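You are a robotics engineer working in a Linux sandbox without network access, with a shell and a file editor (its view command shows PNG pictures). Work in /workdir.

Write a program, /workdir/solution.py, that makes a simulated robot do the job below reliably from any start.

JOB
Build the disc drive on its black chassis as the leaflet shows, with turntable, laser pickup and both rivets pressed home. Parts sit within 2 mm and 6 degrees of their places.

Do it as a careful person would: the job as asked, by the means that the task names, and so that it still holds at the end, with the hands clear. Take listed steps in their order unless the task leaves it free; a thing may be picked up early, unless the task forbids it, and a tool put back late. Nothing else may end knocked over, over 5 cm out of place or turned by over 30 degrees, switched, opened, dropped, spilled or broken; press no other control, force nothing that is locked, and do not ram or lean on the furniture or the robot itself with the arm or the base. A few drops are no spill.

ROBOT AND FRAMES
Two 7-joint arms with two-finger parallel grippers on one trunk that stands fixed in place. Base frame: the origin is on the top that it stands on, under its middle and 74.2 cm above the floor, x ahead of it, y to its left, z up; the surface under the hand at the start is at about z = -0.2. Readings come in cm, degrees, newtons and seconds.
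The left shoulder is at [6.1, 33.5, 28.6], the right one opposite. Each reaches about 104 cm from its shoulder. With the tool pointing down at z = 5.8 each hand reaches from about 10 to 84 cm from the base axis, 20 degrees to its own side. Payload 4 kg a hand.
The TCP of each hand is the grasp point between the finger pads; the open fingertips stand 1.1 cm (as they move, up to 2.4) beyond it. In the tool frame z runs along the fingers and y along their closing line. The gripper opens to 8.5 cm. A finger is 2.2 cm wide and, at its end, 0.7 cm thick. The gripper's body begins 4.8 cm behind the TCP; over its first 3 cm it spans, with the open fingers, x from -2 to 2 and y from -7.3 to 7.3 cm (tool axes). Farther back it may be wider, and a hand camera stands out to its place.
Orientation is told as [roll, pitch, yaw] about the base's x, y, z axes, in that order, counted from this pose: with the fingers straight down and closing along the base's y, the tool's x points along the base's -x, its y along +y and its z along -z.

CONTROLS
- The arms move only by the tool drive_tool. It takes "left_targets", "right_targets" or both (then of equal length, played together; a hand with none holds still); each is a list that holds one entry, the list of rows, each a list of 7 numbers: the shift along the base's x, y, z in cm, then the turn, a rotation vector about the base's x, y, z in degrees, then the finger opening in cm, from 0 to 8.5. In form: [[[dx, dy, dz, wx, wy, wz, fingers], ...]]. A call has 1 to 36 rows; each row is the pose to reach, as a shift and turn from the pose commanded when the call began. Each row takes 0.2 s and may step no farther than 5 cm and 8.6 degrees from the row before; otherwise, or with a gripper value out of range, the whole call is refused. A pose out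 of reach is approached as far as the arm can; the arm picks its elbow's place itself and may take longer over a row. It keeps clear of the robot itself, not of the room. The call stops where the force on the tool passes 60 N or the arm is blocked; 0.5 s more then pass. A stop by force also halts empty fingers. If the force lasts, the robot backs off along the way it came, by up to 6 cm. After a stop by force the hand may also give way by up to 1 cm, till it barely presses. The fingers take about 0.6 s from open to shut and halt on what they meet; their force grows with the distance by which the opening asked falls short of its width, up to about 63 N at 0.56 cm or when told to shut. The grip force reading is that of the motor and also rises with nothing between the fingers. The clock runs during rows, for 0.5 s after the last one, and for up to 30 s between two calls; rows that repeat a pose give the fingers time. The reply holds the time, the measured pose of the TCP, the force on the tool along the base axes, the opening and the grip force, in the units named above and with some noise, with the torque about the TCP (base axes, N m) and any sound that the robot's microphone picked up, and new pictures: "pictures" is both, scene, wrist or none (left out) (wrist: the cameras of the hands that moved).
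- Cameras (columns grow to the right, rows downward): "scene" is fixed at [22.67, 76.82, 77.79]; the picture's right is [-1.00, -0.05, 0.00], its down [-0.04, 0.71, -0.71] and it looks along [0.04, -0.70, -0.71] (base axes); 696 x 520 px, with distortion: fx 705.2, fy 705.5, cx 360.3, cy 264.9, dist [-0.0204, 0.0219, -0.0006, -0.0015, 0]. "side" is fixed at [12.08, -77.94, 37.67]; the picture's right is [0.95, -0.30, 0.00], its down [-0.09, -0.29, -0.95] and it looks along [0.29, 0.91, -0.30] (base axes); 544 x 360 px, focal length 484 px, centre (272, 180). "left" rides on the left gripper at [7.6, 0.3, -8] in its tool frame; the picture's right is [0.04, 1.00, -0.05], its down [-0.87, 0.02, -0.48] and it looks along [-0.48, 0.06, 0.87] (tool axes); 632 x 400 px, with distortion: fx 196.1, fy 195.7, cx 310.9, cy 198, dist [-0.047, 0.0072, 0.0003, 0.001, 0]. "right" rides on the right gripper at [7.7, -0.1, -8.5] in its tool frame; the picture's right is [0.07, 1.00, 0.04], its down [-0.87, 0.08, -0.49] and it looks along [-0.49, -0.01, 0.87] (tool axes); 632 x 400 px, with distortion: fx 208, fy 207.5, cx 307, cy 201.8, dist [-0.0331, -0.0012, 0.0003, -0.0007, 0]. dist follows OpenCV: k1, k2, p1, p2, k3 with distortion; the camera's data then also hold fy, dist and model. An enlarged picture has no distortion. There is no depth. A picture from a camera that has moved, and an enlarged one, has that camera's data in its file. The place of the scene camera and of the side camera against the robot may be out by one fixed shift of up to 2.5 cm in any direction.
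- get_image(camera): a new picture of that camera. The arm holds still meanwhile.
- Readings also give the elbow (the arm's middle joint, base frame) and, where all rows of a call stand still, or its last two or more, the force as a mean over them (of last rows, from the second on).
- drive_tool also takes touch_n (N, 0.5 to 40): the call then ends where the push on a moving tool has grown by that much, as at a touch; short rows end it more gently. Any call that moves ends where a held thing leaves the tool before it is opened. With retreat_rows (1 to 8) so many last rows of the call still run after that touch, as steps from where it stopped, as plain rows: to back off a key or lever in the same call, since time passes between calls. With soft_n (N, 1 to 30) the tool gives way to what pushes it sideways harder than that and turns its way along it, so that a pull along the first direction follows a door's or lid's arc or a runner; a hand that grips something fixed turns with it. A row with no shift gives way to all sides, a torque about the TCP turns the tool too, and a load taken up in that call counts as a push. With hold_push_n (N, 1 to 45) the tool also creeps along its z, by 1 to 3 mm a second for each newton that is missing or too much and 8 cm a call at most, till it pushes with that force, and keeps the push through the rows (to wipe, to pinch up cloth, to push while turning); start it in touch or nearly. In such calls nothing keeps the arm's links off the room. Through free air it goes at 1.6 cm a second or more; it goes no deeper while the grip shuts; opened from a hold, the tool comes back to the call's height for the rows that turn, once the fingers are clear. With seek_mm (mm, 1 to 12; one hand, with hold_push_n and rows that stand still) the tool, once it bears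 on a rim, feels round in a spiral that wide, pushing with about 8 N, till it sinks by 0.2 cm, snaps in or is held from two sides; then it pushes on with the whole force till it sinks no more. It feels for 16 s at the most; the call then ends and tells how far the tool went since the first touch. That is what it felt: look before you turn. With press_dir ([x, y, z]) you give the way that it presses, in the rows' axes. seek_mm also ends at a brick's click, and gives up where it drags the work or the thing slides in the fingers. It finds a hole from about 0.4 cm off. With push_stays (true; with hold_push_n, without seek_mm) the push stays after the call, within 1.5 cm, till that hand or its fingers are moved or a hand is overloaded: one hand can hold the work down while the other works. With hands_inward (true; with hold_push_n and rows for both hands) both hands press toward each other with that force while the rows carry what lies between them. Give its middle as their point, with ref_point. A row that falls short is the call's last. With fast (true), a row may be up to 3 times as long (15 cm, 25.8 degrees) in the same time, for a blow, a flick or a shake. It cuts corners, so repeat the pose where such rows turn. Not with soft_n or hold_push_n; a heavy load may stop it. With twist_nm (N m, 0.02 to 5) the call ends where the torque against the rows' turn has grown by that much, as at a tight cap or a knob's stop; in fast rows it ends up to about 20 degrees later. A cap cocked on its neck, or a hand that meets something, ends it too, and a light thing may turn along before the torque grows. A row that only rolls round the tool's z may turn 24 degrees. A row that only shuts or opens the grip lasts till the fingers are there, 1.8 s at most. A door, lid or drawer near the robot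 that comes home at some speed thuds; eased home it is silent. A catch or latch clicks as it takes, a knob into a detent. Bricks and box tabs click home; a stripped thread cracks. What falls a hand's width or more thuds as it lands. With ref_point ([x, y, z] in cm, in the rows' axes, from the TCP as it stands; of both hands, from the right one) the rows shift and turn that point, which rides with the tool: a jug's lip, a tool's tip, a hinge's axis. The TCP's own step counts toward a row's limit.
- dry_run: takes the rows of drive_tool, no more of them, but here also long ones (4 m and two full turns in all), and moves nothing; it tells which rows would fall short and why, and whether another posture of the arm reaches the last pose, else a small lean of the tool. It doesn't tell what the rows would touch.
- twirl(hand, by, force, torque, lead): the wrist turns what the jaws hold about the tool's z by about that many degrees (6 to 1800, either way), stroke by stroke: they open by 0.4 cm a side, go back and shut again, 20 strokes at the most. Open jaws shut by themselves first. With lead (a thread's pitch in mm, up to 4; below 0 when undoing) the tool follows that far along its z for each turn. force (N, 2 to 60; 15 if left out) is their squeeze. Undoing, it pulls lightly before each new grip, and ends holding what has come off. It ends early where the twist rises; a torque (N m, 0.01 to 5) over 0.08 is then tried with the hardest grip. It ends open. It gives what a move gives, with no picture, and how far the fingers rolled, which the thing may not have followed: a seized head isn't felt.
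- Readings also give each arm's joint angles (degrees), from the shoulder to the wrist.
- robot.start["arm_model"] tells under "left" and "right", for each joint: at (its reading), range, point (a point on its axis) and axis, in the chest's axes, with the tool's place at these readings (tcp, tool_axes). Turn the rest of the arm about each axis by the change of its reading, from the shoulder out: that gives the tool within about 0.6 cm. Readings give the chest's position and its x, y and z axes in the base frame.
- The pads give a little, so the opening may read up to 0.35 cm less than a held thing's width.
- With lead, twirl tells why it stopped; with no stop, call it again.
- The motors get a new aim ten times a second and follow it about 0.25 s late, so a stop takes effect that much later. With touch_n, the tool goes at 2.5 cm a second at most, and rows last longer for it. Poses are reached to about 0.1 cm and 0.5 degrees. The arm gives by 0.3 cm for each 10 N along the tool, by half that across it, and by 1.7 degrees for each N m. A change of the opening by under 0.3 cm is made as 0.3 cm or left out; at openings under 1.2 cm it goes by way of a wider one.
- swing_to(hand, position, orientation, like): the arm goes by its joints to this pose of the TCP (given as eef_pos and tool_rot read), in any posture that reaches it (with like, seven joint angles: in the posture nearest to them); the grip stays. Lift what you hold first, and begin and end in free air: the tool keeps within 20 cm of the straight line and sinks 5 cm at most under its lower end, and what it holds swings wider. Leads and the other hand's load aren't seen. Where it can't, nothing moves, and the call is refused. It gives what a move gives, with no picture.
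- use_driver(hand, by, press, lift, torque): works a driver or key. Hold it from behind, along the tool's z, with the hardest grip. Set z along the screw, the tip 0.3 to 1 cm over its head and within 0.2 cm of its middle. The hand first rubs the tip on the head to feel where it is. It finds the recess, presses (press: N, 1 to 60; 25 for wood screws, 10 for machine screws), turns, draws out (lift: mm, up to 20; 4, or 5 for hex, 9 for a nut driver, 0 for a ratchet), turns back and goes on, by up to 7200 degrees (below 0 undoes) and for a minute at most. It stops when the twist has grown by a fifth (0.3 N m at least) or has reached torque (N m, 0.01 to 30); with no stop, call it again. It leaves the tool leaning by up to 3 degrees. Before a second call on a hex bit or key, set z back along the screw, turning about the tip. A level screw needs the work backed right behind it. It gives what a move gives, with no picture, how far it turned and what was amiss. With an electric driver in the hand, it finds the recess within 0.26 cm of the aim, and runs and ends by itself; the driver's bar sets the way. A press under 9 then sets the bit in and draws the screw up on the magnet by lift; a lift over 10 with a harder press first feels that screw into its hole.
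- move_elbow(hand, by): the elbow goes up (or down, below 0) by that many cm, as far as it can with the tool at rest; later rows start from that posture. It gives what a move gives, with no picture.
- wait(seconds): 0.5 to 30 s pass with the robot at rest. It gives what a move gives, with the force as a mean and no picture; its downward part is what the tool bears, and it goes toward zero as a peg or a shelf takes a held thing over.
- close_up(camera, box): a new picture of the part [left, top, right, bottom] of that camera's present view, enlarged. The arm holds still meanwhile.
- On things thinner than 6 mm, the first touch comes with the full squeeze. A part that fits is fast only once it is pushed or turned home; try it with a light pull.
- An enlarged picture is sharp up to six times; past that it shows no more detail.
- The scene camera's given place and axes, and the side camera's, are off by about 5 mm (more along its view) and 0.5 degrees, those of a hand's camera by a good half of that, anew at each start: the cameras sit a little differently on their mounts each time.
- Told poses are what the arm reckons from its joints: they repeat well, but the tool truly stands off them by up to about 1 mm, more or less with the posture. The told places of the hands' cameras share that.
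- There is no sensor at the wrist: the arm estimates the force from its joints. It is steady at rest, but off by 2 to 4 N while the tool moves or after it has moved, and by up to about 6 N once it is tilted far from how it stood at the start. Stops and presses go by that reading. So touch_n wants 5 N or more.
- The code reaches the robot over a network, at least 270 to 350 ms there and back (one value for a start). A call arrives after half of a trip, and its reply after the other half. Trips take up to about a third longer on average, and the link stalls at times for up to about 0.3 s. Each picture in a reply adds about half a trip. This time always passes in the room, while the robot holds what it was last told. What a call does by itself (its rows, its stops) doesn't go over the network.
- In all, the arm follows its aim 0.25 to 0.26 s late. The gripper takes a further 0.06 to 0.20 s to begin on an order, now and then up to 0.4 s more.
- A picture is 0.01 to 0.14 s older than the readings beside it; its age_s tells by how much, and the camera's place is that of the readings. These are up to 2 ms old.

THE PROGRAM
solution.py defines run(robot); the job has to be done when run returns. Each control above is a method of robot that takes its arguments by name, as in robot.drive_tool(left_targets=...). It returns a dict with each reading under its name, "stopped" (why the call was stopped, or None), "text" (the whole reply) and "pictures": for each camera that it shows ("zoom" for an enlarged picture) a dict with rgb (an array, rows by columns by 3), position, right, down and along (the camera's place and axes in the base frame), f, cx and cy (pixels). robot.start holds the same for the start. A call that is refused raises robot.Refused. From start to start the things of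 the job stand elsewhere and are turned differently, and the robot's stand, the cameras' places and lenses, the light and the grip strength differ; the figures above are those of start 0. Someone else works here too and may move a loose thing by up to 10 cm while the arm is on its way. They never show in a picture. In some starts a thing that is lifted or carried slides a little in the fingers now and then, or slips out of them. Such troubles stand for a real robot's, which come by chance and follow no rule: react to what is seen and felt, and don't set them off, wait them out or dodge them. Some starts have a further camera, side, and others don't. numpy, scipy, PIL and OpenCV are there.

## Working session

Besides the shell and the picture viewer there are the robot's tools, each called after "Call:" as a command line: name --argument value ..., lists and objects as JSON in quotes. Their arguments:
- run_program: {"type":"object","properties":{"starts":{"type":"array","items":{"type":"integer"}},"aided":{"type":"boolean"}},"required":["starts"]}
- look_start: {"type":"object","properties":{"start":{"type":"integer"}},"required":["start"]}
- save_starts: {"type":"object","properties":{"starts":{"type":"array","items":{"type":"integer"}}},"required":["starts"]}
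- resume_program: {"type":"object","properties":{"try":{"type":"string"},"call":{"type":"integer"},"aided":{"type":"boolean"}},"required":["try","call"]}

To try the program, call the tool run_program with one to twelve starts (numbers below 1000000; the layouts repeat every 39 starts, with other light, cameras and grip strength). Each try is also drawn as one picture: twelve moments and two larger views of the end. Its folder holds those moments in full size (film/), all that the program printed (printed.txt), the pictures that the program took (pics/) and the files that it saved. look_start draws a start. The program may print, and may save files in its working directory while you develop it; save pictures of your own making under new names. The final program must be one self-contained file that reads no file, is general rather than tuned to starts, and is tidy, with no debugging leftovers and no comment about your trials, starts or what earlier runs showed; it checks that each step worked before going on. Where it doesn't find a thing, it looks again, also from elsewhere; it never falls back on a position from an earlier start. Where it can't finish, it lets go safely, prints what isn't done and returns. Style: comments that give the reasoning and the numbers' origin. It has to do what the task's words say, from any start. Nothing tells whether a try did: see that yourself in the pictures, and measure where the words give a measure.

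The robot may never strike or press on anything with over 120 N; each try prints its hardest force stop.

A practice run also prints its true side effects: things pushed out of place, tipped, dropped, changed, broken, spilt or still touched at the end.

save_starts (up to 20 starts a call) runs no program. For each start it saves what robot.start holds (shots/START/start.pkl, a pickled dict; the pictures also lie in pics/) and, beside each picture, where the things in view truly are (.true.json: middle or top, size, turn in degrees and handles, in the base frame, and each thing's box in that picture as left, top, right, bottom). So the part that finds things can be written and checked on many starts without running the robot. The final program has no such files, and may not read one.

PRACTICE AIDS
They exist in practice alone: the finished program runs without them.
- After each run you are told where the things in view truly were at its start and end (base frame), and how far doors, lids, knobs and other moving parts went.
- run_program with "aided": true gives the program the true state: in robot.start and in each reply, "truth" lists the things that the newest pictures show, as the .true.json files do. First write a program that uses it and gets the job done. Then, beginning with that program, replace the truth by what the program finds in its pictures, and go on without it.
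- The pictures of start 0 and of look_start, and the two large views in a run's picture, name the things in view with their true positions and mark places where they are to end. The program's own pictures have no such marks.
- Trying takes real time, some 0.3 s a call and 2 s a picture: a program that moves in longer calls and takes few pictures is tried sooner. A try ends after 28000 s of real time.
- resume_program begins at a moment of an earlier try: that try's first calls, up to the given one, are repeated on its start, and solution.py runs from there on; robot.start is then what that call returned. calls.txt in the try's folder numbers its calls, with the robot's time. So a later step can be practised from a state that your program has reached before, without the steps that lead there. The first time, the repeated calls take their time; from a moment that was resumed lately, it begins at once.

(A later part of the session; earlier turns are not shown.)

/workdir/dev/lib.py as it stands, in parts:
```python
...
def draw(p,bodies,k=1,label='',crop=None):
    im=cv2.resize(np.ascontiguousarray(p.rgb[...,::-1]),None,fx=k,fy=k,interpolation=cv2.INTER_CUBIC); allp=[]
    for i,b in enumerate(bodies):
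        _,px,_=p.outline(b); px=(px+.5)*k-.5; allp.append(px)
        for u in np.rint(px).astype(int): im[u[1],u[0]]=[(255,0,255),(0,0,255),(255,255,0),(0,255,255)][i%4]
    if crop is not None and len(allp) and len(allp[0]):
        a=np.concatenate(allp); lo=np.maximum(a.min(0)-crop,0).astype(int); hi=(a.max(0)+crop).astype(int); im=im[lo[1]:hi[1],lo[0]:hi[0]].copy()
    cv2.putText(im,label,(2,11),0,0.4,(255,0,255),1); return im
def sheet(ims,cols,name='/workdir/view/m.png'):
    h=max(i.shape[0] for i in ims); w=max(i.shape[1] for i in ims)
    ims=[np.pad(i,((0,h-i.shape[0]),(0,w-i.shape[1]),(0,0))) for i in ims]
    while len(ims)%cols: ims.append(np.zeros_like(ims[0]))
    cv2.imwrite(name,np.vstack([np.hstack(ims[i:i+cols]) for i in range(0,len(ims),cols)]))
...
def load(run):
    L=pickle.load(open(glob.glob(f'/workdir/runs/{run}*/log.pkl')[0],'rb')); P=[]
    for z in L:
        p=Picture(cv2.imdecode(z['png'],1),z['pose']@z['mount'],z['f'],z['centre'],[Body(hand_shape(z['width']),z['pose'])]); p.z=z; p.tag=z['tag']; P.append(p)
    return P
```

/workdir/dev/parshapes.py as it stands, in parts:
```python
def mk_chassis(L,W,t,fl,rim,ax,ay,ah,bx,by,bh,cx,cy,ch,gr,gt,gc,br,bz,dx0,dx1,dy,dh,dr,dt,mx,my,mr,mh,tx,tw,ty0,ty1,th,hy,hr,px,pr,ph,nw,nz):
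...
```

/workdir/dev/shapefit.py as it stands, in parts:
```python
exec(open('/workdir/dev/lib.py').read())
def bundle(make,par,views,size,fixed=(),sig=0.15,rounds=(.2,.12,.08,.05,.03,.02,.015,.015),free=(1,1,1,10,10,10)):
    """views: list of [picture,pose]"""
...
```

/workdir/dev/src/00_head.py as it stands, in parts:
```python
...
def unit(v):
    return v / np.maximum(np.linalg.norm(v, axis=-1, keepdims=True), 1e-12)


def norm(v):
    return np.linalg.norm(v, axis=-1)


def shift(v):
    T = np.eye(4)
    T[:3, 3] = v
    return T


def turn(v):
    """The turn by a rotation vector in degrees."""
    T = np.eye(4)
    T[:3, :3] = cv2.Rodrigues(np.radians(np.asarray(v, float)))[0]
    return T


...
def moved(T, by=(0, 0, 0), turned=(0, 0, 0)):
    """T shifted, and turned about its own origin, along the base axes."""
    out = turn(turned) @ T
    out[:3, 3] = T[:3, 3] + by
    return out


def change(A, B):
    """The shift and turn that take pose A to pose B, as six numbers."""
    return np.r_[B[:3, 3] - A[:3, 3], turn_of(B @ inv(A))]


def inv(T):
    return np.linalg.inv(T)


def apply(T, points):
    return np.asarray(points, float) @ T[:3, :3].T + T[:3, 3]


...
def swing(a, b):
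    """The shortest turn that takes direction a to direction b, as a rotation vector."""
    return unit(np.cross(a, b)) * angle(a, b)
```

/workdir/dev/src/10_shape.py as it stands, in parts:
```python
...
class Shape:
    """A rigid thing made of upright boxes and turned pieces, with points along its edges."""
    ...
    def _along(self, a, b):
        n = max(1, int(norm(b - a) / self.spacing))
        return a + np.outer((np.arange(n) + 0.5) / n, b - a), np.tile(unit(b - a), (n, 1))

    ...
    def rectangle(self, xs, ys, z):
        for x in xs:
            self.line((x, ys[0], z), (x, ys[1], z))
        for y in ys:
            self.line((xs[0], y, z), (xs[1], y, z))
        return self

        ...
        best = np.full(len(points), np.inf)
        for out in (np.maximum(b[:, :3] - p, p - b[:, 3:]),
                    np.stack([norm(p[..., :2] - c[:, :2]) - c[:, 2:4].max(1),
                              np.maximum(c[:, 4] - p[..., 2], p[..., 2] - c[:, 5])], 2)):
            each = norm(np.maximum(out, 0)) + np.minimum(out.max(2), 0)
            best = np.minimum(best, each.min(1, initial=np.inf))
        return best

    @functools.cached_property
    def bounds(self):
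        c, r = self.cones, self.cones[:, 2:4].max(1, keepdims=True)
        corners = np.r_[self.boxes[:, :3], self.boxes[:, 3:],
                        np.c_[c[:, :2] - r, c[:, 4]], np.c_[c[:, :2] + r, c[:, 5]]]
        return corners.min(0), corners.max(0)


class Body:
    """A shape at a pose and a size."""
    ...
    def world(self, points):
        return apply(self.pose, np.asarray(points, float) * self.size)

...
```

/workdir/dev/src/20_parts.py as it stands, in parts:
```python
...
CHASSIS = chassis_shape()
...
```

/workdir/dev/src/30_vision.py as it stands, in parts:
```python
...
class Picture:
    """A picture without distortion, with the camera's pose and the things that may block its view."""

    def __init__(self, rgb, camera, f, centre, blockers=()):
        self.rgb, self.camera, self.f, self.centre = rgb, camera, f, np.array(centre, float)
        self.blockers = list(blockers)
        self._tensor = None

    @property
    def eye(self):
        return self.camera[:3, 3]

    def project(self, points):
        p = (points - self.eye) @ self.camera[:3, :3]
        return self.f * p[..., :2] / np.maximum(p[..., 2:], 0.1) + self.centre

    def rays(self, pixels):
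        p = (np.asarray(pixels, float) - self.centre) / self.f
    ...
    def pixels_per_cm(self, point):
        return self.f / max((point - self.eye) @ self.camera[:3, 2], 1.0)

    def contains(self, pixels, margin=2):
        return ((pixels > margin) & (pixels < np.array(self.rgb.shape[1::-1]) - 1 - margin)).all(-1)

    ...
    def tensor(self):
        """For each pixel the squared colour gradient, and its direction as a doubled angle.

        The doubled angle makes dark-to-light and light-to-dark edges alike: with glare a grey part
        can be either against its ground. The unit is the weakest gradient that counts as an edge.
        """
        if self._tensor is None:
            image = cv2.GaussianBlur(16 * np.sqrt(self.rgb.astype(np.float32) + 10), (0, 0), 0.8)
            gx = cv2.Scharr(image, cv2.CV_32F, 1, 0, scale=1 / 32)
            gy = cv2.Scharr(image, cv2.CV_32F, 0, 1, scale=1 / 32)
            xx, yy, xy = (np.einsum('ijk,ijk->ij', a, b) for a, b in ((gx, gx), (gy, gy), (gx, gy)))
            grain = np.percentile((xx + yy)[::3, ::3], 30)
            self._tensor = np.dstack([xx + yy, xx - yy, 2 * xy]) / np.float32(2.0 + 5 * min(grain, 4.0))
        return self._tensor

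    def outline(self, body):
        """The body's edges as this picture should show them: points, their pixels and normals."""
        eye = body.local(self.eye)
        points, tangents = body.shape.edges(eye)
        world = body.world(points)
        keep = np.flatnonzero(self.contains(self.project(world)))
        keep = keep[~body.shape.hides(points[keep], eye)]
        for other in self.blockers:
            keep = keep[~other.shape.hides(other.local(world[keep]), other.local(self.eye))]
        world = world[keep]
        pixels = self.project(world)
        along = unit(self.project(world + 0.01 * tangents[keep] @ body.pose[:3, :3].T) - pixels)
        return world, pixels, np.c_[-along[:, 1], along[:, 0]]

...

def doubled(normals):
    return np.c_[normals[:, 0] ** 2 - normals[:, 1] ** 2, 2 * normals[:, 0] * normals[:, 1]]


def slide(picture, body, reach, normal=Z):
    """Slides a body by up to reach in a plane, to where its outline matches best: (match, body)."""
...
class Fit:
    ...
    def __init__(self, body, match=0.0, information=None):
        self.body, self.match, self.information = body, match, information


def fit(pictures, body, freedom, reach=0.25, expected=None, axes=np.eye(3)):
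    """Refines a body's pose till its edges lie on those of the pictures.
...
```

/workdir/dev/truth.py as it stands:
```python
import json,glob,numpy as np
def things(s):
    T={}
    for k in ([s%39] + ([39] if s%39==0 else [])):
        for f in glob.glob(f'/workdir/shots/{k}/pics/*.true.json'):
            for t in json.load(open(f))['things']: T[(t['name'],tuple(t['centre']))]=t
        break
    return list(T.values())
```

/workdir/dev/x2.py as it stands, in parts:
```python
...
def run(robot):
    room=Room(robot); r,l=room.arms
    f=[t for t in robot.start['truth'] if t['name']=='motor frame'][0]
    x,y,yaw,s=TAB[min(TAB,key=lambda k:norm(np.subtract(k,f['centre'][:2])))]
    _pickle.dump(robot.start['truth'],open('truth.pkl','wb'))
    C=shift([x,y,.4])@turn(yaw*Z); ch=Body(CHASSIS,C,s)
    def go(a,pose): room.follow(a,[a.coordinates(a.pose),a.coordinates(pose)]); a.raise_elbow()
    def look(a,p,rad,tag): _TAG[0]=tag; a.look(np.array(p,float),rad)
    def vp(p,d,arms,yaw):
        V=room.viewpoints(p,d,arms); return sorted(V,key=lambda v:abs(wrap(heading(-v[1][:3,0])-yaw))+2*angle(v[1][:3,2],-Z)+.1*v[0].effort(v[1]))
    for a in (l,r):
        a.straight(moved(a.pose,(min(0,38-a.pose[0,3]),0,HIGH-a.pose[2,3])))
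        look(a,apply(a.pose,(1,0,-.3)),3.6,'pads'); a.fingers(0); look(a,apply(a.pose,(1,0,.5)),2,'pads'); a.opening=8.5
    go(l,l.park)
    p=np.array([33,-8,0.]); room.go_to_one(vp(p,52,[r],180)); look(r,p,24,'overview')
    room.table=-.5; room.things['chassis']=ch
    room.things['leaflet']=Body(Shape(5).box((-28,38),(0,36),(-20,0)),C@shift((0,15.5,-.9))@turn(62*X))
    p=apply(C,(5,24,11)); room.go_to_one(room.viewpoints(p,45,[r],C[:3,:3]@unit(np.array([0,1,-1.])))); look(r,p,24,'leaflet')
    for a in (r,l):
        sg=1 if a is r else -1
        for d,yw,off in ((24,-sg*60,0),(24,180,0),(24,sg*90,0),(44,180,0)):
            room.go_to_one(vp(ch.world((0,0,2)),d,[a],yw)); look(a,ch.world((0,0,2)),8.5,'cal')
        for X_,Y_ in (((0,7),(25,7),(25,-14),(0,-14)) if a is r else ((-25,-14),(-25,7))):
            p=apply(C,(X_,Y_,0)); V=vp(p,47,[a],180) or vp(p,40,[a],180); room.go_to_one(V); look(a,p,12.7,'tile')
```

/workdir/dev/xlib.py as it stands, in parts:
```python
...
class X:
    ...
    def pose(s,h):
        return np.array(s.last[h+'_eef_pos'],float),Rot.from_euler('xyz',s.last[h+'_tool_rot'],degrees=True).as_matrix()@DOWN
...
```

View /workdir/view/m.png

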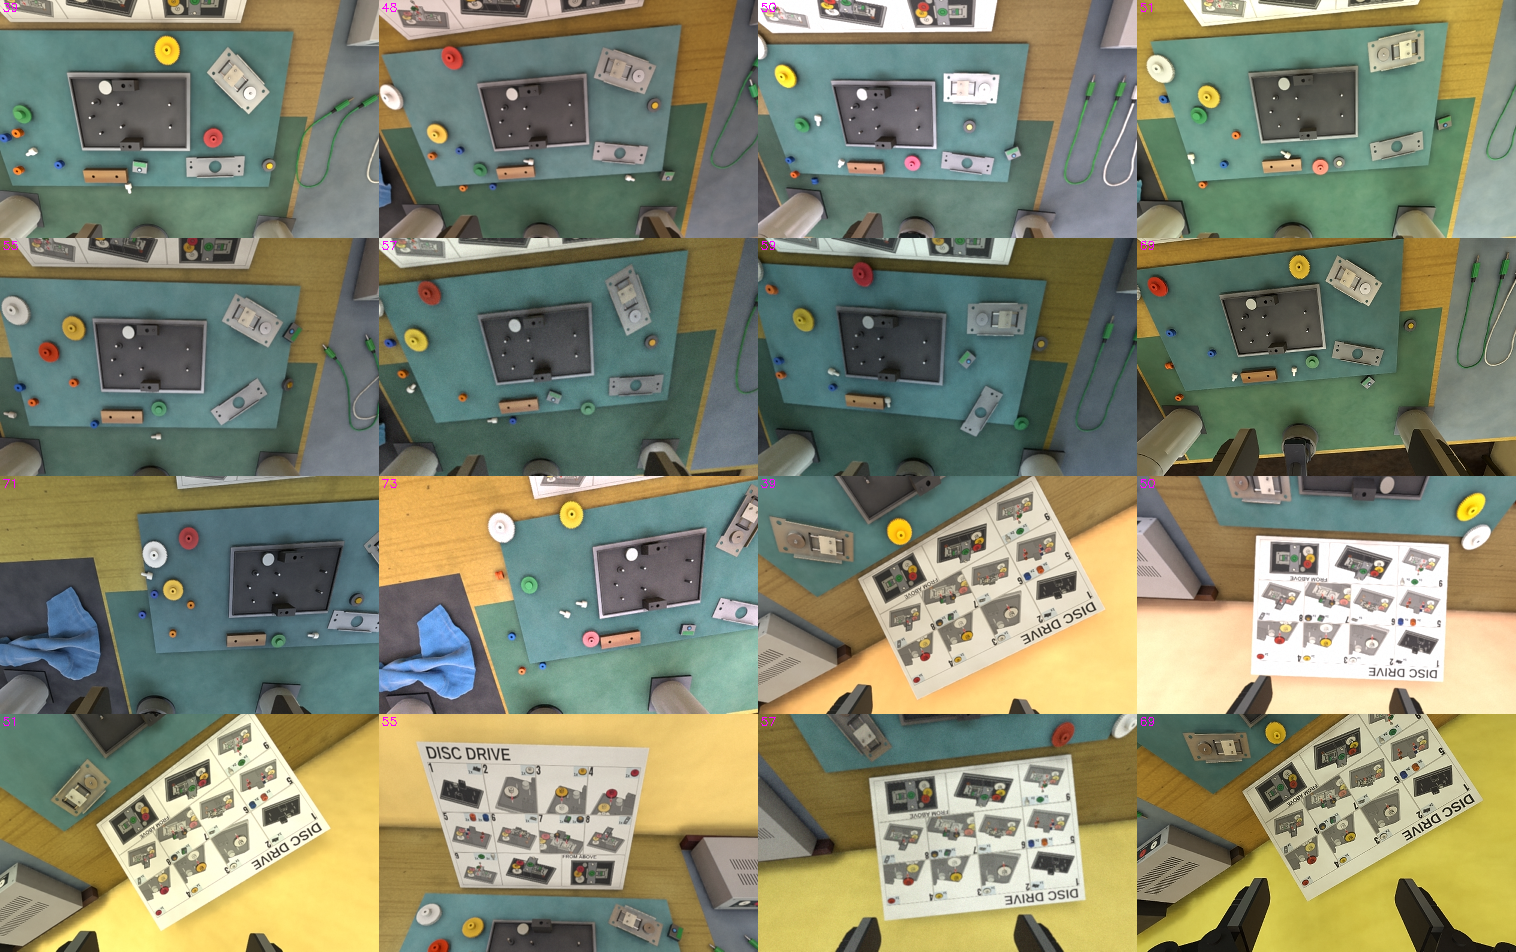

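```bash
cd /workdir && python - <<'E'
s=open('dev/src/30_vision.py').read()
a=s.index("    def contains("); b=s.index("    @property\n    def tensor")
s=s[:a]+'''    def contains(self, pixels):
        column, row = np.clip(np.rint(pixels).astype(int), 0, np.array(self.valid.shape[::-1]) - 1).T
        return self.valid[row, column] > 0

    def facing(self, point, radius, per_cm, normal=None):
        """The surroundings of a point at per_cm pixels to the cm, as if the camera had been turned to
        look squarely at a plane with this normal, or else straight at the point."""
        normal = unit(self.eye - point) if normal is None else normal
        camera = moved(self.camera, turned=swing(self.camera[:3, 2], -normal))
        p, half = apply(inv(camera), point), int(radius * per_cm)
        f, centre = per_cm * p[2], half - per_cm * p[:2]
        warp = lens_matrix(f, centre) @ (inv(camera) @ self.camera)[:3, :3] @ inv(lens_matrix(self.f, self.centre))
        # Warping at a multiple of the size and averaging down keeps fine patterns from turning into noise.
        k = int(np.ceil(self.pixels_per_cm(point) / per_cm - 0.2)) or 1
        size = np.array([2 * half + 1] * 2)
        rgb = cv2.warpPerspective(self.rgb, lens_matrix(k, [(k - 1) / 2] * 2) @ warp, k * size,
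                                  flags=cv2.INTER_CUBIC, borderMode=cv2.BORDER_REPLICATE)
        valid = cv2.warpPerspective(self.valid, warp, size, flags=cv2.INTER_NEAREST)
        return Picture(cv2.resize(rgb, size, interpolation=cv2.INTER_AREA), camera, f, centre, self.blockers, valid)

'''+s[b:]
s=s.replace('''    def __init__(self, rgb, camera, f, centre, blockers=()):''','''    def __init__(self, rgb, camera, f, centre, blockers=(), valid=1):''')
s=s.replace('''        self._tensor = None
''','''        self.valid = np.pad(np.ones(np.subtract(rgb.shape[:2], 4), np.uint8), 2) * valid
''')
a=s.index("        if self._tensor is None"); b=s.index("    def outline")
s=s[:a]+'''        image = cv2.GaussianBlur(16 * np.sqrt(self.rgb.astype(np.float32) + 10), (0, 0), 0.8)
        gx = cv2.Scharr(image, cv2.CV_32F, 1, 0, scale=1 / 32)
        gy = cv2.Scharr(image, cv2.CV_32F, 0, 1, scale=1 / 32)
        xx, yy, xy = (np.einsum('ijk,ijk->ij', a, b) * self.valid for a, b in ((gx, gx), (gy, gy), (gx, gy)))
        grain = np.percentile((xx + yy)[self.valid > 0][::7], 30) if self.valid.any() else 0
        return np.dstack([xx + yy, xx - yy, 2 * xy]) / np.float32(2.0 + 5 * min(grain, 4.0))

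'''+s[b:]
s=s.replace("    @property\n    def tensor","    @functools.cached_property\n    def tensor")
s=s.replace('''def doubled(''','''def lens_matrix(f, centre):
    return np.array([[f, 0, centre[0]], [0, f, centre[1]], [0, 0, 1.0]])


def doubled(''')
open('dev/src/30_vision.py','w').write(s)
E
cat >> dev/lib.py <<'E'
RUNS=sorted(os.path.basename(os.path.dirname(f)) for f in glob.glob('/workdir/runs/00[89]*/log.pkl'))
def start_of(run): return int(run.split('start')[1])
def true_chassis(s):
    t=[t for t in things(s) if t['name']=='drive chassis'][0]
    return Body(CHASSIS,shift([*t['centre'][:2],t['foot_top_z'][0]])@turn(t['yaw']*Z),t['size'][0]/22.4)
E
cat > /tmp/a.py <<'E'
exec(open('dev/lib.py').read())
RIM=Shape(0.3).rectangle((-11.2,11.2),(-7.3,7.3),0.8).rectangle((-10.4,10.4),(-6.5,6.5),1.8)
def find_chassis(p,point):
    view=p.facing(point,40,3.5,Z)
    tries=[slide(view,Body(RIM,shift(point)@turn(yaw*Z),size),28) for yaw in range(0,180,3) for size in np.arange(.88,1.13,.03)]
    m,b=max(tries,key=lambda t:t[0])
    fits=[fit([p],Body(CHASSIS,b.pose@turn(yaw*Z),b.size),(1,1,1,.3,.3,3),0.6) for yaw in (0,180)]
    return m,sorted(fits,key=lambda f:-f.match)
out={}
for r in RUNS:
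    P=load(r); o=[p for p in P if p.tag=='overview']
    if not o: continue
    t=time.time(); m,F=find_chassis(o[0],o[0].z['point']); c=true_chassis(start_of(r))
    print(r,'%.2f'%m,['%.2f'%f.match for f in F],change(c.pose,F[0].body.pose),'%.3f %.3f'%(F[0].body.size,c.size),'%.1fs'%(time.time()-t))
    out[r]=(F[0].body.pose,F[0].body.size)
pickle.dump(out,open('/tmp/ch.pkl','wb'))
E
python /tmp/a.py
```

```text
Traceback (most recent call last):
  File "/tmp/a.py", line 13, in <module>
    t=time.time(); m,F=find_chassis(o[0],o[0].z['point']); c=true_chassis(start_of(r))
                       ~~~~~~~~~~~~^^^^^^^^^^^^^^^^^^^^^^
  File "/tmp/a.py", line 5, in find_chassis
    tries=[slide(view,Body(RIM,shift(point)@turn(yaw*Z),size),28) for yaw in range(0,180,3) for size in np.arange(.88,1.13,.03)]
           ~~~~~^^^^^^^^^^^^^^^^^^^^^^^^^^^^^^^^^^^^^^^^^^^^^^^^^
  File "/workdir/dev/src/30_vision.py", line 109, in slide
    r = int(reach * picture.pixels_per_cm(body.middle)) + 1
                                          ^^^^^^^^^^^
  File "/workdir/dev/src/10_shape.py", line 126, in middle
    return self.world(np.mean(self.shape.bounds, 0))
                              ^^^^^^^^^^^^^^^^^
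  File "/workdir/dev/src/10_shape.py", line 106, in bounds
    return corners.min(0), corners.max(0)
           ~~~~~~~~~~~^^^
ValueError: zero-size array to reduction operation minimum which has no identity
```

```bash
cd /workdir && sed -i 's/^RIM=.*/RIM=CHASSIS/' /tmp/a.py && python /tmp/a.py
```

```text
008_start1 0.51 ['0.62', '0.52'] [ 0.15 -0.19 -0.07 -0.05  0.11 -0.02] 0.940 0.946 7.7s
008_start8 0.50 ['0.56', '0.43'] [ 0.19  0.46 -1.72  0.02  0.11  0.62] 1.090 1.040 7.7s
009_start39 0.54 ['0.53', '0.46'] [-0.31 -0.08 -1.12 -0.34  0.17  0.22] 1.090 1.076 7.9s
009_start48 0.49 ['0.62', '0.45'] [-0.4   0.86 -1.99  0.13  0.1  -0.56] 1.060 1.009 7.8s
009_start50 0.51 ['0.59', '0.43'] [-0.45 -0.53 -0.27  0.05  0.07 -0.17] 1.000 1.009 7.6s
009_start51 0.50 ['0.64', '0.52'] [ 0.38 -0.58 -0.65 -0.09  0.07  0.09] 1.000 0.982 8.1s
009_start55 0.51 ['0.58', '0.46'] [-0.18  0.3  -0.9   0.07  0.03  0.01] 1.060 1.040 8.0s
009_start57 0.48 ['0.56', '0.44'] [-0.1   0.11 -1.44  0.04  0.05 -0.55] 1.030 0.987 8.0s
009_start59 0.46 ['0.57', '0.45'] [ 0.18 -0.11  0.14  0.05  0.02 -0.38] 1.000 1.004 7.9s
009_start69 0.50 ['0.67', '0.55'] [-0.88  0.21 -1.98  0.05  0.08 -0.14] 1.000 0.960 7.9s
009_start71 0.48 ['0.45', '0.40'] [ 0.28 -0.11 -0.55  0.28  0.04 -0.68] 1.000 0.969 7.9s
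009_start73 0.52 ['0.48', '0.42'] [-0.15 -0.   -0.53  0.18  0.27 -0.4 ] 1.000 0.982 7.9s
```

```bash
cd /workdir && cat > /tmp/cal.py <<'E'
exec(open('dev/lib.py').read())
CH=pickle.load(open('/tmp/ch.pkl','rb'))
def resized(b,eye,k):
    T=b.pose.copy(); T[:3,3]=eye+(T[:3,3]-eye)*k; return Body(b.shape,T,b.size*k)
def nudged(T,x): return T@shift(x[:3])@turn(x[3:6])
res={}
for r in RUNS:
    P=load(r); C=[p for p in P if p.tag=='cal']
    if len(C)<8: continue
    o=[p for p in P if p.tag=='overview'][0]
    b=Body(CHASSIS,*CH[r]); b=resized(b,o.eye,(o.eye[2]-.4)/(o.eye[2]-b.pose[2,3]))
    V=[]
    for p in C:
        m,b1=slide(p.facing(b.middle,16,6,Z),b,1.5)
        f=fit([p],b1,(1,1,1,1,1,1),0.4); f=fit([p],f.body,(1,1,1,1,1,1),0.15); V.append((p,f))
    def resid(x,raw=False):
        R=[]
        for p,f in V:
            k=7+6*(p.z['side']=='left'); cam=p.z['pose']@nudged(p.z['told'],x[k:k+6])
            seen=cam@inv(p.camera)@resized(f.body,p.eye,x[6]/f.body.size).pose
            d=change(nudged(b.pose,x),seen); R.append(d if raw else d/(.04,.04,.05,.15,.15,.07))
        if raw: return np.array(R)
        return np.r_[np.concatenate(R),x[3:5]/.1,x[7:]/np.tile([.3,.3,.4,.3,.3,.3],2)]
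    x=np.zeros(19); x[6]=b.size; x=least_squares(resid,x).x; c=true_chassis(start_of(r))
    print(r,np.array([f.match for p,f in V]),'pose',change(c.pose,nudged(b.pose,x)),'s %.3f %.3f'%(x[6],c.size)); print('    mounts',x[7:13],x[13:],'rms',resid(x,True).std(0))
    res[r]=dict(pose=nudged(b.pose,x),size=x[6],right=nudged(C[0].z['told'],x[7:13]),left=nudged(C[-1].z['told'],x[13:]))
pickle.dump(res,open('dev/cal.pkl','wb'))
E
python /tmp/cal.py
```

```text
008_start1 [0.6  0.63 0.69 0.47 0.6  0.64 0.64 0.41] pose [ 0.08 -0.01 -0.02 -0.09 -0.09 -0.21] s 0.944 0.946
    mounts [ 0.07  0.14 -0.17 -0.14 -0.39  0.1 ] [ 0.09  0.02  0.49  0.01 -0.01 -0.12] rms [0.1  0.05 0.11 0.49 0.29 0.06]
008_start8 [0.59 0.64 0.68 0.64 0.61 0.65 0.68 0.48] pose [ 0.07 -0.04 -0.07 -0.03 -0.03  0.5 ] s 1.053 1.040
    mounts [-0.02  0.18  0.36  0.1   0.24  0.27] [ 0.09 -0.05 -0.41 -0.17 -0.09 -0.31] rms [0.07 0.04 0.09 0.3  0.23 0.05]
009_start39 [0.63 0.62 0.7  0.68 0.6  0.5  0.44 0.65] pose [ 0.05 -0.04  0.16 -0.1  -0.1   0.34] s 1.071 1.076
    mounts [-0.31  0.1  -0.04  0.32  0.21 -0.  ] [ 0.14 -0.19 -0.03 -0.06 -0.11 -0.37] rms [0.02 0.04 0.15 0.25 0.26 0.05]
009_start48 [0.61 0.6  0.64 0.63 0.54 0.51 0.61 0.6 ] pose [ 0.07  0.03  0.61  0.1  -0.05 -0.35] s 1.003 1.009
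    mounts [ 0.24  0.21 -0.01  0.37  0.32 -0.07] [-0.03  0.12  0.29 -0.02 -0.26  0.02] rms [0.03 0.02 0.11 0.21 0.24 0.04]
009_start50 [0.63 0.62 0.63 0.64 0.44 0.52 0.42 0.52] pose [ 0.09  0.02  0.09  0.02 -0.14 -0.09] s 0.996 1.009
    mounts [-0.4  -0.3  -0.46  0.12 -0.01 -0.19] [ 0.45  0.17  0.34 -0.1  -0.41  0.03] rms [0.06 0.04 0.13 0.24 0.36 0.09]
009_start51 [0.62 0.62 0.66 0.69 0.52 0.57 0.55 0.42] pose [ 0.03 -0.05  0.33 -0.2  -0.17  0.14] s 0.984 0.982
    mounts [-0.2   0.41  0.22  0.06 -0.41 -0.17] [ 0.56 -0.33 -0.11 -0.37  0.01 -0.04] rms [0.05 0.05 0.04 0.44 0.4  0.06]
009_start57 [0.5  0.53 0.51 0.55 0.63 0.64 0.64 0.68] pose [-0.03  0.03  0.23  0.02 -0.04 -0.49] s 0.988 0.987
    mounts [-0.24  0.05  0.48 -0.01  0.26  0.04] [ 0.19  0.18 -0.27  0.19 -0.1   0.03] rms [0.02 0.05 0.04 0.27 0.19 0.04]
009_start59 [0.53 0.57 0.54 0.59 0.53 0.6  0.63 0.62] pose [-0.    0.04  0.22  0.05 -0.17 -0.37] s 1.004 1.004
    mounts [-0.09  0.14 -0.05 -0.08  0.03 -0.01] [-0.   -0.11  0.08  0.28  0.11 -0.07] rms [0.02 0.03 0.03 0.43 0.23 0.08]
009_start69 [0.64 0.67 0.67 0.42 0.61 0.63 0.63 0.68] pose [-0.12 -0.07  0.08 -0.08  0.03 -0.1 ] s 0.960 0.960
    mounts [-0.19 -0.23  0.02 -0.1   0.   -0.03] [ 0.2  -0.25 -0.29 -0.03 -0.14  0.24] rms [0.1  0.05 0.03 0.38 0.25 0.04]
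```

```bash
cd /workdir && cat dev/shapefit.py dev/parshapes.py; cat > /tmp/a.py <<'E'
exec(open('dev/lib.py').read())
CAL=pickle.load(open('dev/cal.pkl','rb'))
ims=[]
for r,i in (('009_start50',4),('009_start69',1)):
    p=[p for p in load(r) if p.tag=='cal'][i]; c=CAL[r]; p.camera=p.z['pose']@c[p.z['side']]
    f=fit([p],Body(CHASSIS,c['pose'],c['size']),(.1,.1,.1,.2,.2,.2),.15); ims.append(draw(p,[f.body],1.6,'%.2f'%f.match,5))
sheet(ims,2)
E
python /tmp/a.py
```

```text
exec(open('/workdir/dev/lib.py').read())
def bundle(make,par,views,size,fixed=(),sig=0.15,rounds=(.2,.12,.08,.05,.03,.02,.015,.015),free=(1,1,1,10,10,10)):
    """views: list of [picture,pose]"""
    keys=[k for k in par if k not in fixed]; p0=dict(par); K=len(keys)
    for r in rounds:
        N=K+6*len(views); H=np.zeros((N,N)); g=np.zeros(N); sh=make(**par); shd=[make(**dict(par,**{k:par[k]+1e-6})) for k in keys]; ms=[]
        for vi,(p,T) in enumerate(views):
            b=Body(sh,T,size[vi] if np.ndim(size) else size); eye=b.local(p.eye); pts,_=sh.edges(eye); W=b.world(pts)
            world,px,nm=p.outline(b)
            from scipy.spatial import cKDTree
            idx=cKDTree(W).query(world)[1]
            pc=p.pixels_per_cm(b.middle); depth=(world-p.eye)@p.camera[:3,2]; lean=((px-p.centre)*nm).sum(1)
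            sl=np.c_[p.f*nm,-lean]@p.camera[:3,:3].T/depth[:,None]
            J=np.zeros((len(px),N)); J[:,K+6*vi:K+6*vi+6]=np.c_[sl,np.radians(np.cross(world-T[:3,3],sl))]
            for i,s2 in enumerate(shd):
                q=s2.edges(eye)[0]
                if len(q)==len(pts): J[:,i]=((b.world(q)[idx]-W[idx])/1e-6*sl).sum(1)
            wd=max(r*pc,1.); off,st=p.edges_across(px,nm,int(2.5*wd)+2); w=st*np.exp(-.5*(off/wd)**2); bi=(np.arange(len(w)),w.argmax(1)); ms.append(w[bi].mean()); ww=w[bi]/wd**2
            H+=(J.T*ww)@J; g+=(J.T*ww)@off[bi]
        H+=np.diag(np.r_[np.full(K,1/sig**2),np.tile(1/np.array(free,float)**2,len(views))]); g[:K]-=np.array([par[k]-p0[k] for k in keys])/sig**2
        d=np.linalg.solve(H,g); sd=np.sqrt(np.diag(inv(H)))
        for i,k in enumerate(keys): par[k]+=d[i]
        for vi,v in enumerate(views): v[1]=moved(v[1],d[K+6*vi:K+6*vi+3],d[K+6*vi+3:K+6*vi+6])
    print(' '.join('%s=%.3f%s'%(k,par[k],'?' if sd[i]>.02 else '') for i,k in enumerate(keys)),'match',np.array(ms))
    return make(**par)
def init(p,shape,T,size,reach=1.0):
    b=Body(shape,T,size); c=p.cut(b.middle,b.radius+reach+1,20); return slide(c,b,reach,p.camera[:3,2])[1].pose
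def old(run):
    L=pickle.load(open(glob.glob(f'/workdir/runs/{run}*/log.pkl')[0],'rb')); P=[]
    for z in L:
        p=pic_of(z); T=shift(z['tool'][0]); T[:3,:3]=z['tool'][1]; p.blockers=[Body(hand_shape(z['width']),T)]; p.z=dict(z,pose=T); p.tag=z['tag']; P.append(p)
    return P
def mk_chassis(L,W,t,fl,rim,ax,ay,ah,bx,by,bh,cx,cy,ch,gr,gt,gc,br,bz,dx0,dx1,dy,dh,dr,dt,mx,my,mr,mh,tx,tw,ty0,ty1,th,hy,hr,px,pr,ph,nw,nz):
    s=Shape(.15)
    s.box((-L,L),(-W,W),(0,fl),edges=False)
    for g in(-1,1):
        s.box((g*L,g*(L-t)),(-W,W),(0,rim),edges=False).box((-L,L),(g*W,g*(W-t)),(0,rim),edges=False)
        s.box((tx-tw,tx+tw),(g*ty0,g*ty1),(fl,th)).ring(hr,th,(tx,g*hy))
        s.turned([(pr,th),(pr,ph-.15),(pr-.08,ph)],(tx+g*px,g*hy))
        for x in(dx0,dx1): s.turned([(dr,fl),(dr,dh-gc),(dt,dh)],(x,g*dy))
    s.rectangle((-L,L),(-W,W),rim).rectangle((t-L,L-t),(t-W,W-t),rim).rectangle((t-L,L-t),(t-W,W-t),fl)
    s.box((-L-nw,L+nw),(-W-nw,W+nw),(0,.2),edges=False).rectangle((-L-nw,L+nw),(-W-nw,W+nw),nz)
    s.turned([(gr,fl),(gr,ah-gc),(gt,ah)],(ax,ay)).turned([(gr,fl),(gr,bh-gc),(gt,bh)],(bx,by)).turned([(br,fl),(br,bz),(gr,bz),(gr,ch-gc),(gt,ch)],(cx,cy))
    return s.turned([(mr,fl),(mr,mh-.1),(mr-.1,mh)],(mx,my))
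CH=dict(L=10.5,W=6.6,t=.22,fl=.3,rim=1.3,ax=-6.2,ay=-3.1,ah=2.9,bx=-7.4,by=-.27,bh=3.3,cx=-6.25,cy=2.36,ch=3.9,gr=.24,gt=.14,gc=.2,br=.55,bz=1.3,dx0=-1.86,dx1=7.28,dy=2.,dh=3.4,dr=.24,dt=.14,mx=-4.08,my=4.8,mr=1.2,mh=2.6,tx=-.12,tw=1.77,ty0=4.35,ty1=5.9,th=5.5,hy=5.15,hr=.38,px=1.23,pr=.2,ph=6.,nw=.7,nz=.6)
def mk_frame(L,W,t,fL,fW,ft,fh,hx,hy,hr,mx,mr,mh,sr,sh,s0,s1,sw,sz,s00,px,py,pr,ph,b0,b1,bt,bw,bh):
    s=Shape(.1).box((-L,L),(-W,W),(0,t)).box((s0,s1),(-sw,sw),(s00,sz))
    s.turned([(mr,t),(mr,mh),(sr,mh),(sr,sh-.15),(sr-.07,sh)],(mx,0))
    for g in(-1,1):
        s.box((-fL,fL),(g*fW,g*(fW-ft)),(0,fh)).ring(hr,t,(hx,g*hy)).ring(hr,t,(-hx,g*hy)).turned([(pr,sz),(pr,ph-.15),(pr-.07,ph)],(px,g*py))
    for x in(b0,b1): s.box((x-bt,x+bt),(-bw,bw),(t,bh))
    return s
FR=dict(L=5.6,W=2.7,t=.15,fL=3.55,fW=2.85,ft=.15,fh=1.2,hx=4.6,hy=2.,hr=.29,mx=-2.78,mr=1.2,mh=1.,sr=.2,sh=1.8,s0=.4,s1=2.77,sw=1.52,sz=1.,s00=.4,px=1.97,py=.8,pr=.2,ph=1.6,b0=-.85,b1=3.93,bt=.13,bw=1.5,bh=.8)
def mk_bridge(L,W,t,fL,ft,fh,R,hy,hr,px,pr):
    s=Shape(.1).box((-W,W),(-L,L),(0,t)).ring(R,t)
    for g in(-1,1): s.box((g*W,g*(W-ft)),(-fL,fL),(t,fh)).ring(hr,t,(0,g*hy)).ring(pr,t,(g*px,g*hy))
    return s
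BR=dict(L=6.2,W=2.2,t=.3,fL=3.95,ft=.15,fh=1.1,R=1.4,hy=5.2,hr=.35,px=1.23,pr=.25)
def mk_pickup(W,L,h,hl,g0,g1,gl,gh,lx,r1,h1,r2,H):
    return Shape(.08).box((-W,W),(-L,L),(0,h)).box((g0,g1),(-gl,gl),(h,gh)).turned([(r1,h),(r1,h1)],(lx,0)).turned([(r2+.1,h1),(r2,H)],(lx,0))
PK=dict(W=1.2,L=1.5,h=1.2,hl=.75,g0=.2,g1=1.1,gl=1.3,gh=1.3,lx=-.5,r1=.52,h1=1.32,r2=.22,H=1.42)
```

View /workdir/view/m.png

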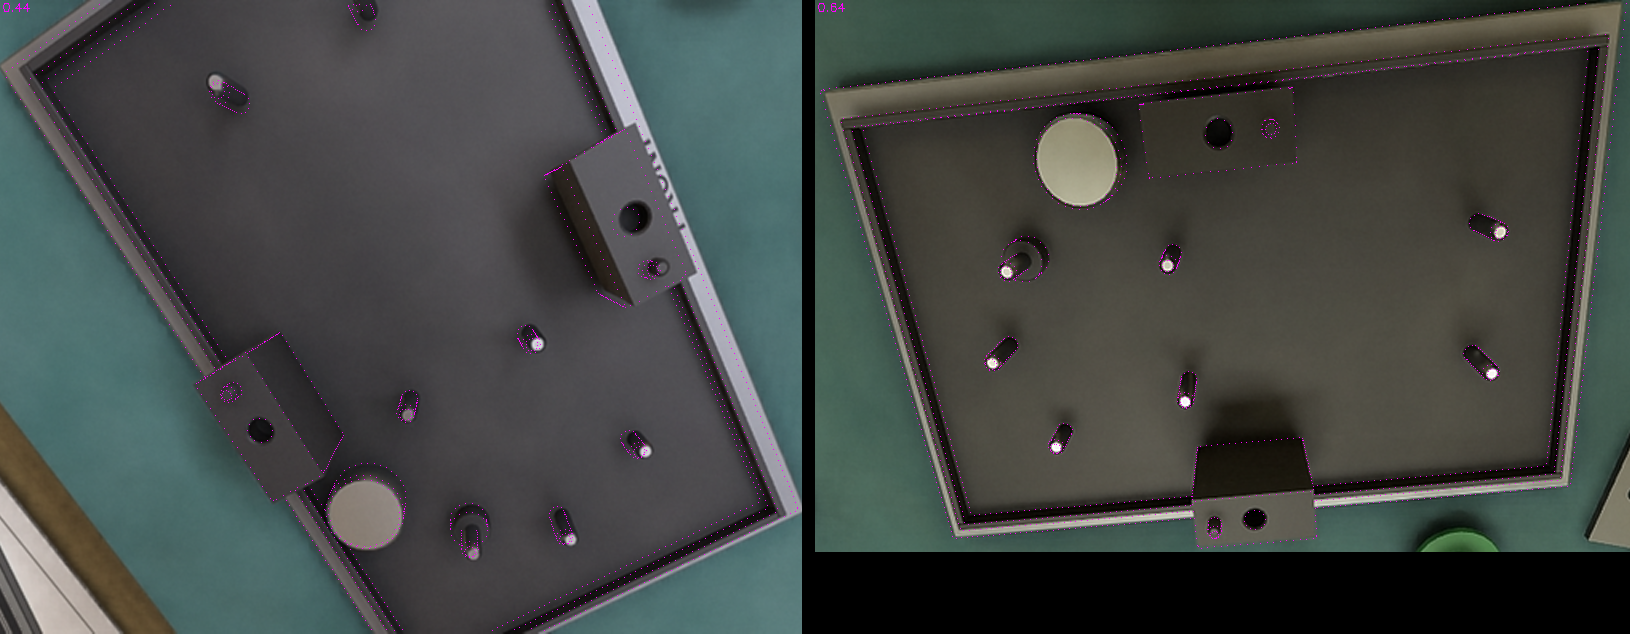

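```bash
cd /workdir && python - <<'E'
s=open('dev/src/10_shape.py').read()
s=s.replace('''        n = max(1, int(norm(b - a) / self.spacing))
''','''        """Long edges get fewer points to the cm, lest they outvote the small features that pin a pose down."""
        n = max(1, int(min(norm(b - a), np.sqrt(2 * norm(b - a))) / self.spacing))
''')
open('dev/src/10_shape.py','w').write(s)
E
cat > /tmp/a.py <<'E'
exec(open('dev/shapefit.py').read()); exec(open('dev/parshapes.py').read())
CAL=pickle.load(open('dev/cal.pkl','rb'))
V=[];S=[]
for r,c in CAL.items():
    for p in [p for p in load(r) if p.tag=='cal' and p.f<750]:
        p.camera=p.z['pose']@c[p.z['side']]
        f=max((fit([p],Body(CHASSIS,moved(c['pose'],unit(p.eye-c['pose'][:3,3])*d),c['size']),(.3,.3,.3,.3,.3,.3),.15) for d in(-.3,0,.3)),key=lambda f:f.match)
        if f.match>.55: V.append([p,f.body.pose]); S.append(c['size'])
par=dict(L=10.4,W=6.5,t=.23,fl=1.1,rim=1.8,ax=-6.21,ay=-3.38,ah=2.7,bx=-7.4,by=-.3,bh=3.3,cx=-6.2,cy=2.32,ch=3.8,gr=.25,gt=.16,gc=.15,br=.59,bz=2.,dx0=-1.8,dx1=7.4,dy=2.,dh=3.35,dr=.25,dt=.16,mx=-4.,my=4.8,mr=1.2,mh=2.5,tx=0,tw=1.8,ty0=4.4,ty1=6,th=5.3,hy=5.2,hr=.32,px=1.2,pr=.2,ph=6.,nw=.8,nz=.8)
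for half in (0,1):
    bundle(mk_chassis,dict(par),V[half::2],S[half::2],fixed=('th','hy'),rounds=(.08,.05,.05,.03,.03),free=(1,1,1,.3,.3,.3))
E
python /tmp/a.py
```

```text
L=10.497 W=6.511 t=0.241 fl=1.128 rim=1.768 ax=-6.201 ay=-3.402 ah=2.595 bx=-7.400 by=-0.324 bh=3.202 cx=-6.208 cy=2.306 ch=3.773 gr=0.248 gt=0.164 gc=0.227 br=0.595 bz=1.974 dx0=-1.793 dx1=7.425 dy=2.004 dh=3.358 dr=0.251 dt=0.164 mx=-3.976 my=4.812 mr=1.194 mh=2.534 tx=0.011 tw=1.801 ty0=4.407 ty1=6.011 hr=0.324 px=1.202 pr=0.195 ph=5.999 nw=0.804 nz=0.593 match [0.69 0.69 0.65 0.68 0.65 0.67 0.64 0.66 0.71 0.61 0.64 0.59 0.68 0.72 0.63 0.68 0.67 0.65 0.59 0.74 0.61 0.61]
L=10.505 W=6.517 t=0.243 fl=1.122 rim=1.758 ax=-6.211 ay=-3.406 ah=2.582 bx=-7.413 by=-0.326 bh=3.181 cx=-6.215 cy=2.310 ch=3.747 gr=0.254 gt=0.164 gc=0.246 br=0.596 bz=1.992 dx0=-1.799 dx1=7.415 dy=2.004 dh=3.370 dr=0.251 dt=0.164 mx=-3.998 my=4.823 mr=1.197 mh=2.457 tx=0.001 tw=1.798 ty0=4.406 ty1=6.013 hr=0.322 px=1.201 pr=0.193 ph=5.978 nw=0.807 nz=0.540 match [0.65 0.72 0.64 0.65 0.73 0.66 0.71 0.64 0.62 0.7  0.69 0.6  0.64 0.67 0.7  0.66 0.72 0.67 0.65 0.7  0.72]
```

```bash
cd /workdir && sed -i 's/ph,nw,nz):/ph,nw,nl,nz):/; s/(-L-nw,L+nw)/(-L-nl,L+nl)/g' dev/parshapes.py && cat > /tmp/a.py <<'E'
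exec(open('dev/shapefit.py').read()); exec(open('dev/parshapes.py').read())
CAL=pickle.load(open('dev/cal.pkl','rb'))
par=dict(L=10.5,W=6.5,t=.24,fl=1.12,rim=1.76,ax=-6.2,ay=-3.4,ah=2.6,bx=-7.4,by=-.325,bh=3.2,cx=-6.2,cy=2.3,ch=3.76,gr=.25,gt=.16,gc=.24,br=.6,bz=2.,dx0=-1.8,dx1=7.4,dy=2.,dh=3.35,dr=.25,dt=.16,mx=-4.,my=4.8,mr=1.2,mh=2.5,tx=0,tw=1.8,ty0=4.4,ty1=6,th=5.3,hy=5.2,hr=.32,px=1.2,pr=.2,ph=6.,nw=.8,nl=.8,nz=.55)
SH=mk_chassis(**par)
V=[];S=[]
for r,c in CAL.items():
    for p in [p for p in load(r) if p.tag=='cal' and p.f<750]:
        p.camera=p.z['pose']@c[p.z['side']]
        f=max((fit([p],Body(SH,moved(c['pose'],unit(p.eye-c['pose'][:3,3])*d),c['size']),(.3,.3,.3,.3,.3,.3),.15) for d in(-.3,0,.3)),key=lambda f:f.match)
        V.append([p,f.body.pose]); S.append(c['size'])
S=np.array(S)
for sel in (S<.99,S>=.99):
    sh=bundle(mk_chassis,dict(par),[v for v,k in zip(V,sel) if k],S[sel],fixed=('th','hy'),rounds=(.08,.05,.05,.03,.03,.03),free=(1,1,1,.3,.3,.3))
ims=[]
for i in (7,8,13):
    p,T=V[i]; b=Body(sh,T,S[i])
    for c in((-10,6,1),(10,-6,1)):
        q=p.facing(b.world(c),2,50); ims+=[draw(q,[]),draw(q,[b])]
sheet(ims,6)
E
python /tmp/a.py
```

```text
L=10.511 W=6.509 t=0.244 fl=1.124 rim=1.756 ax=-6.204 ay=-3.402 ah=2.594 bx=-7.405 by=-0.328 bh=3.190 cx=-6.212 cy=2.306 ch=3.745 gr=0.251 gt=0.164 gc=0.253 br=0.595 bz=1.982 dx0=-1.797 dx1=7.412 dy=2.002 dh=3.374 dr=0.249 dt=0.163 mx=-3.989 my=4.829 mr=1.186 mh=2.520 tx=0.002 tw=1.799 ty0=4.405 ty1=6.012 hr=0.322 px=1.201 pr=0.195 ph=5.995 nw=0.781 nl=0.659 nz=0.739 match [0.73 0.66 0.69 0.76 0.68 0.65 0.63 0.73 0.68 0.56 0.7  0.54 0.5  0.65 0.52 0.68 0.75 0.66 0.66 0.78 0.71 0.66 0.76 0.62]
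L=10.512 W=6.511 t=0.242 fl=1.113 rim=1.747 ax=-6.206 ay=-3.405 ah=2.583 bx=-7.408 by=-0.328 bh=3.185 cx=-6.214 cy=2.308 ch=3.761 gr=0.250 gt=0.166 gc=0.262 br=0.596 bz=1.971 dx0=-1.799 dx1=7.413 dy=2.003 dh=3.375 dr=0.249 dt=0.166 mx=-3.989 my=4.813 mr=1.196 mh=2.523 tx=0.004 tw=1.799 ty0=4.406 ty1=6.011 hr=0.321 px=1.200 pr=0.194 ph=5.989 nw=0.773 nl=0.657 nz=0.760 match [0.72 0.66 0.66 0.76 0.69 0.67 0.65 0.73 0.67 0.66 0.73 0.63 0.62 0.73 0.64 0.6  0.72 0.59 0.63 0.73 0.65 0.73 0.53 0.68 0.53 0.67 0.54 0.56 0.7  0.6 ]
```

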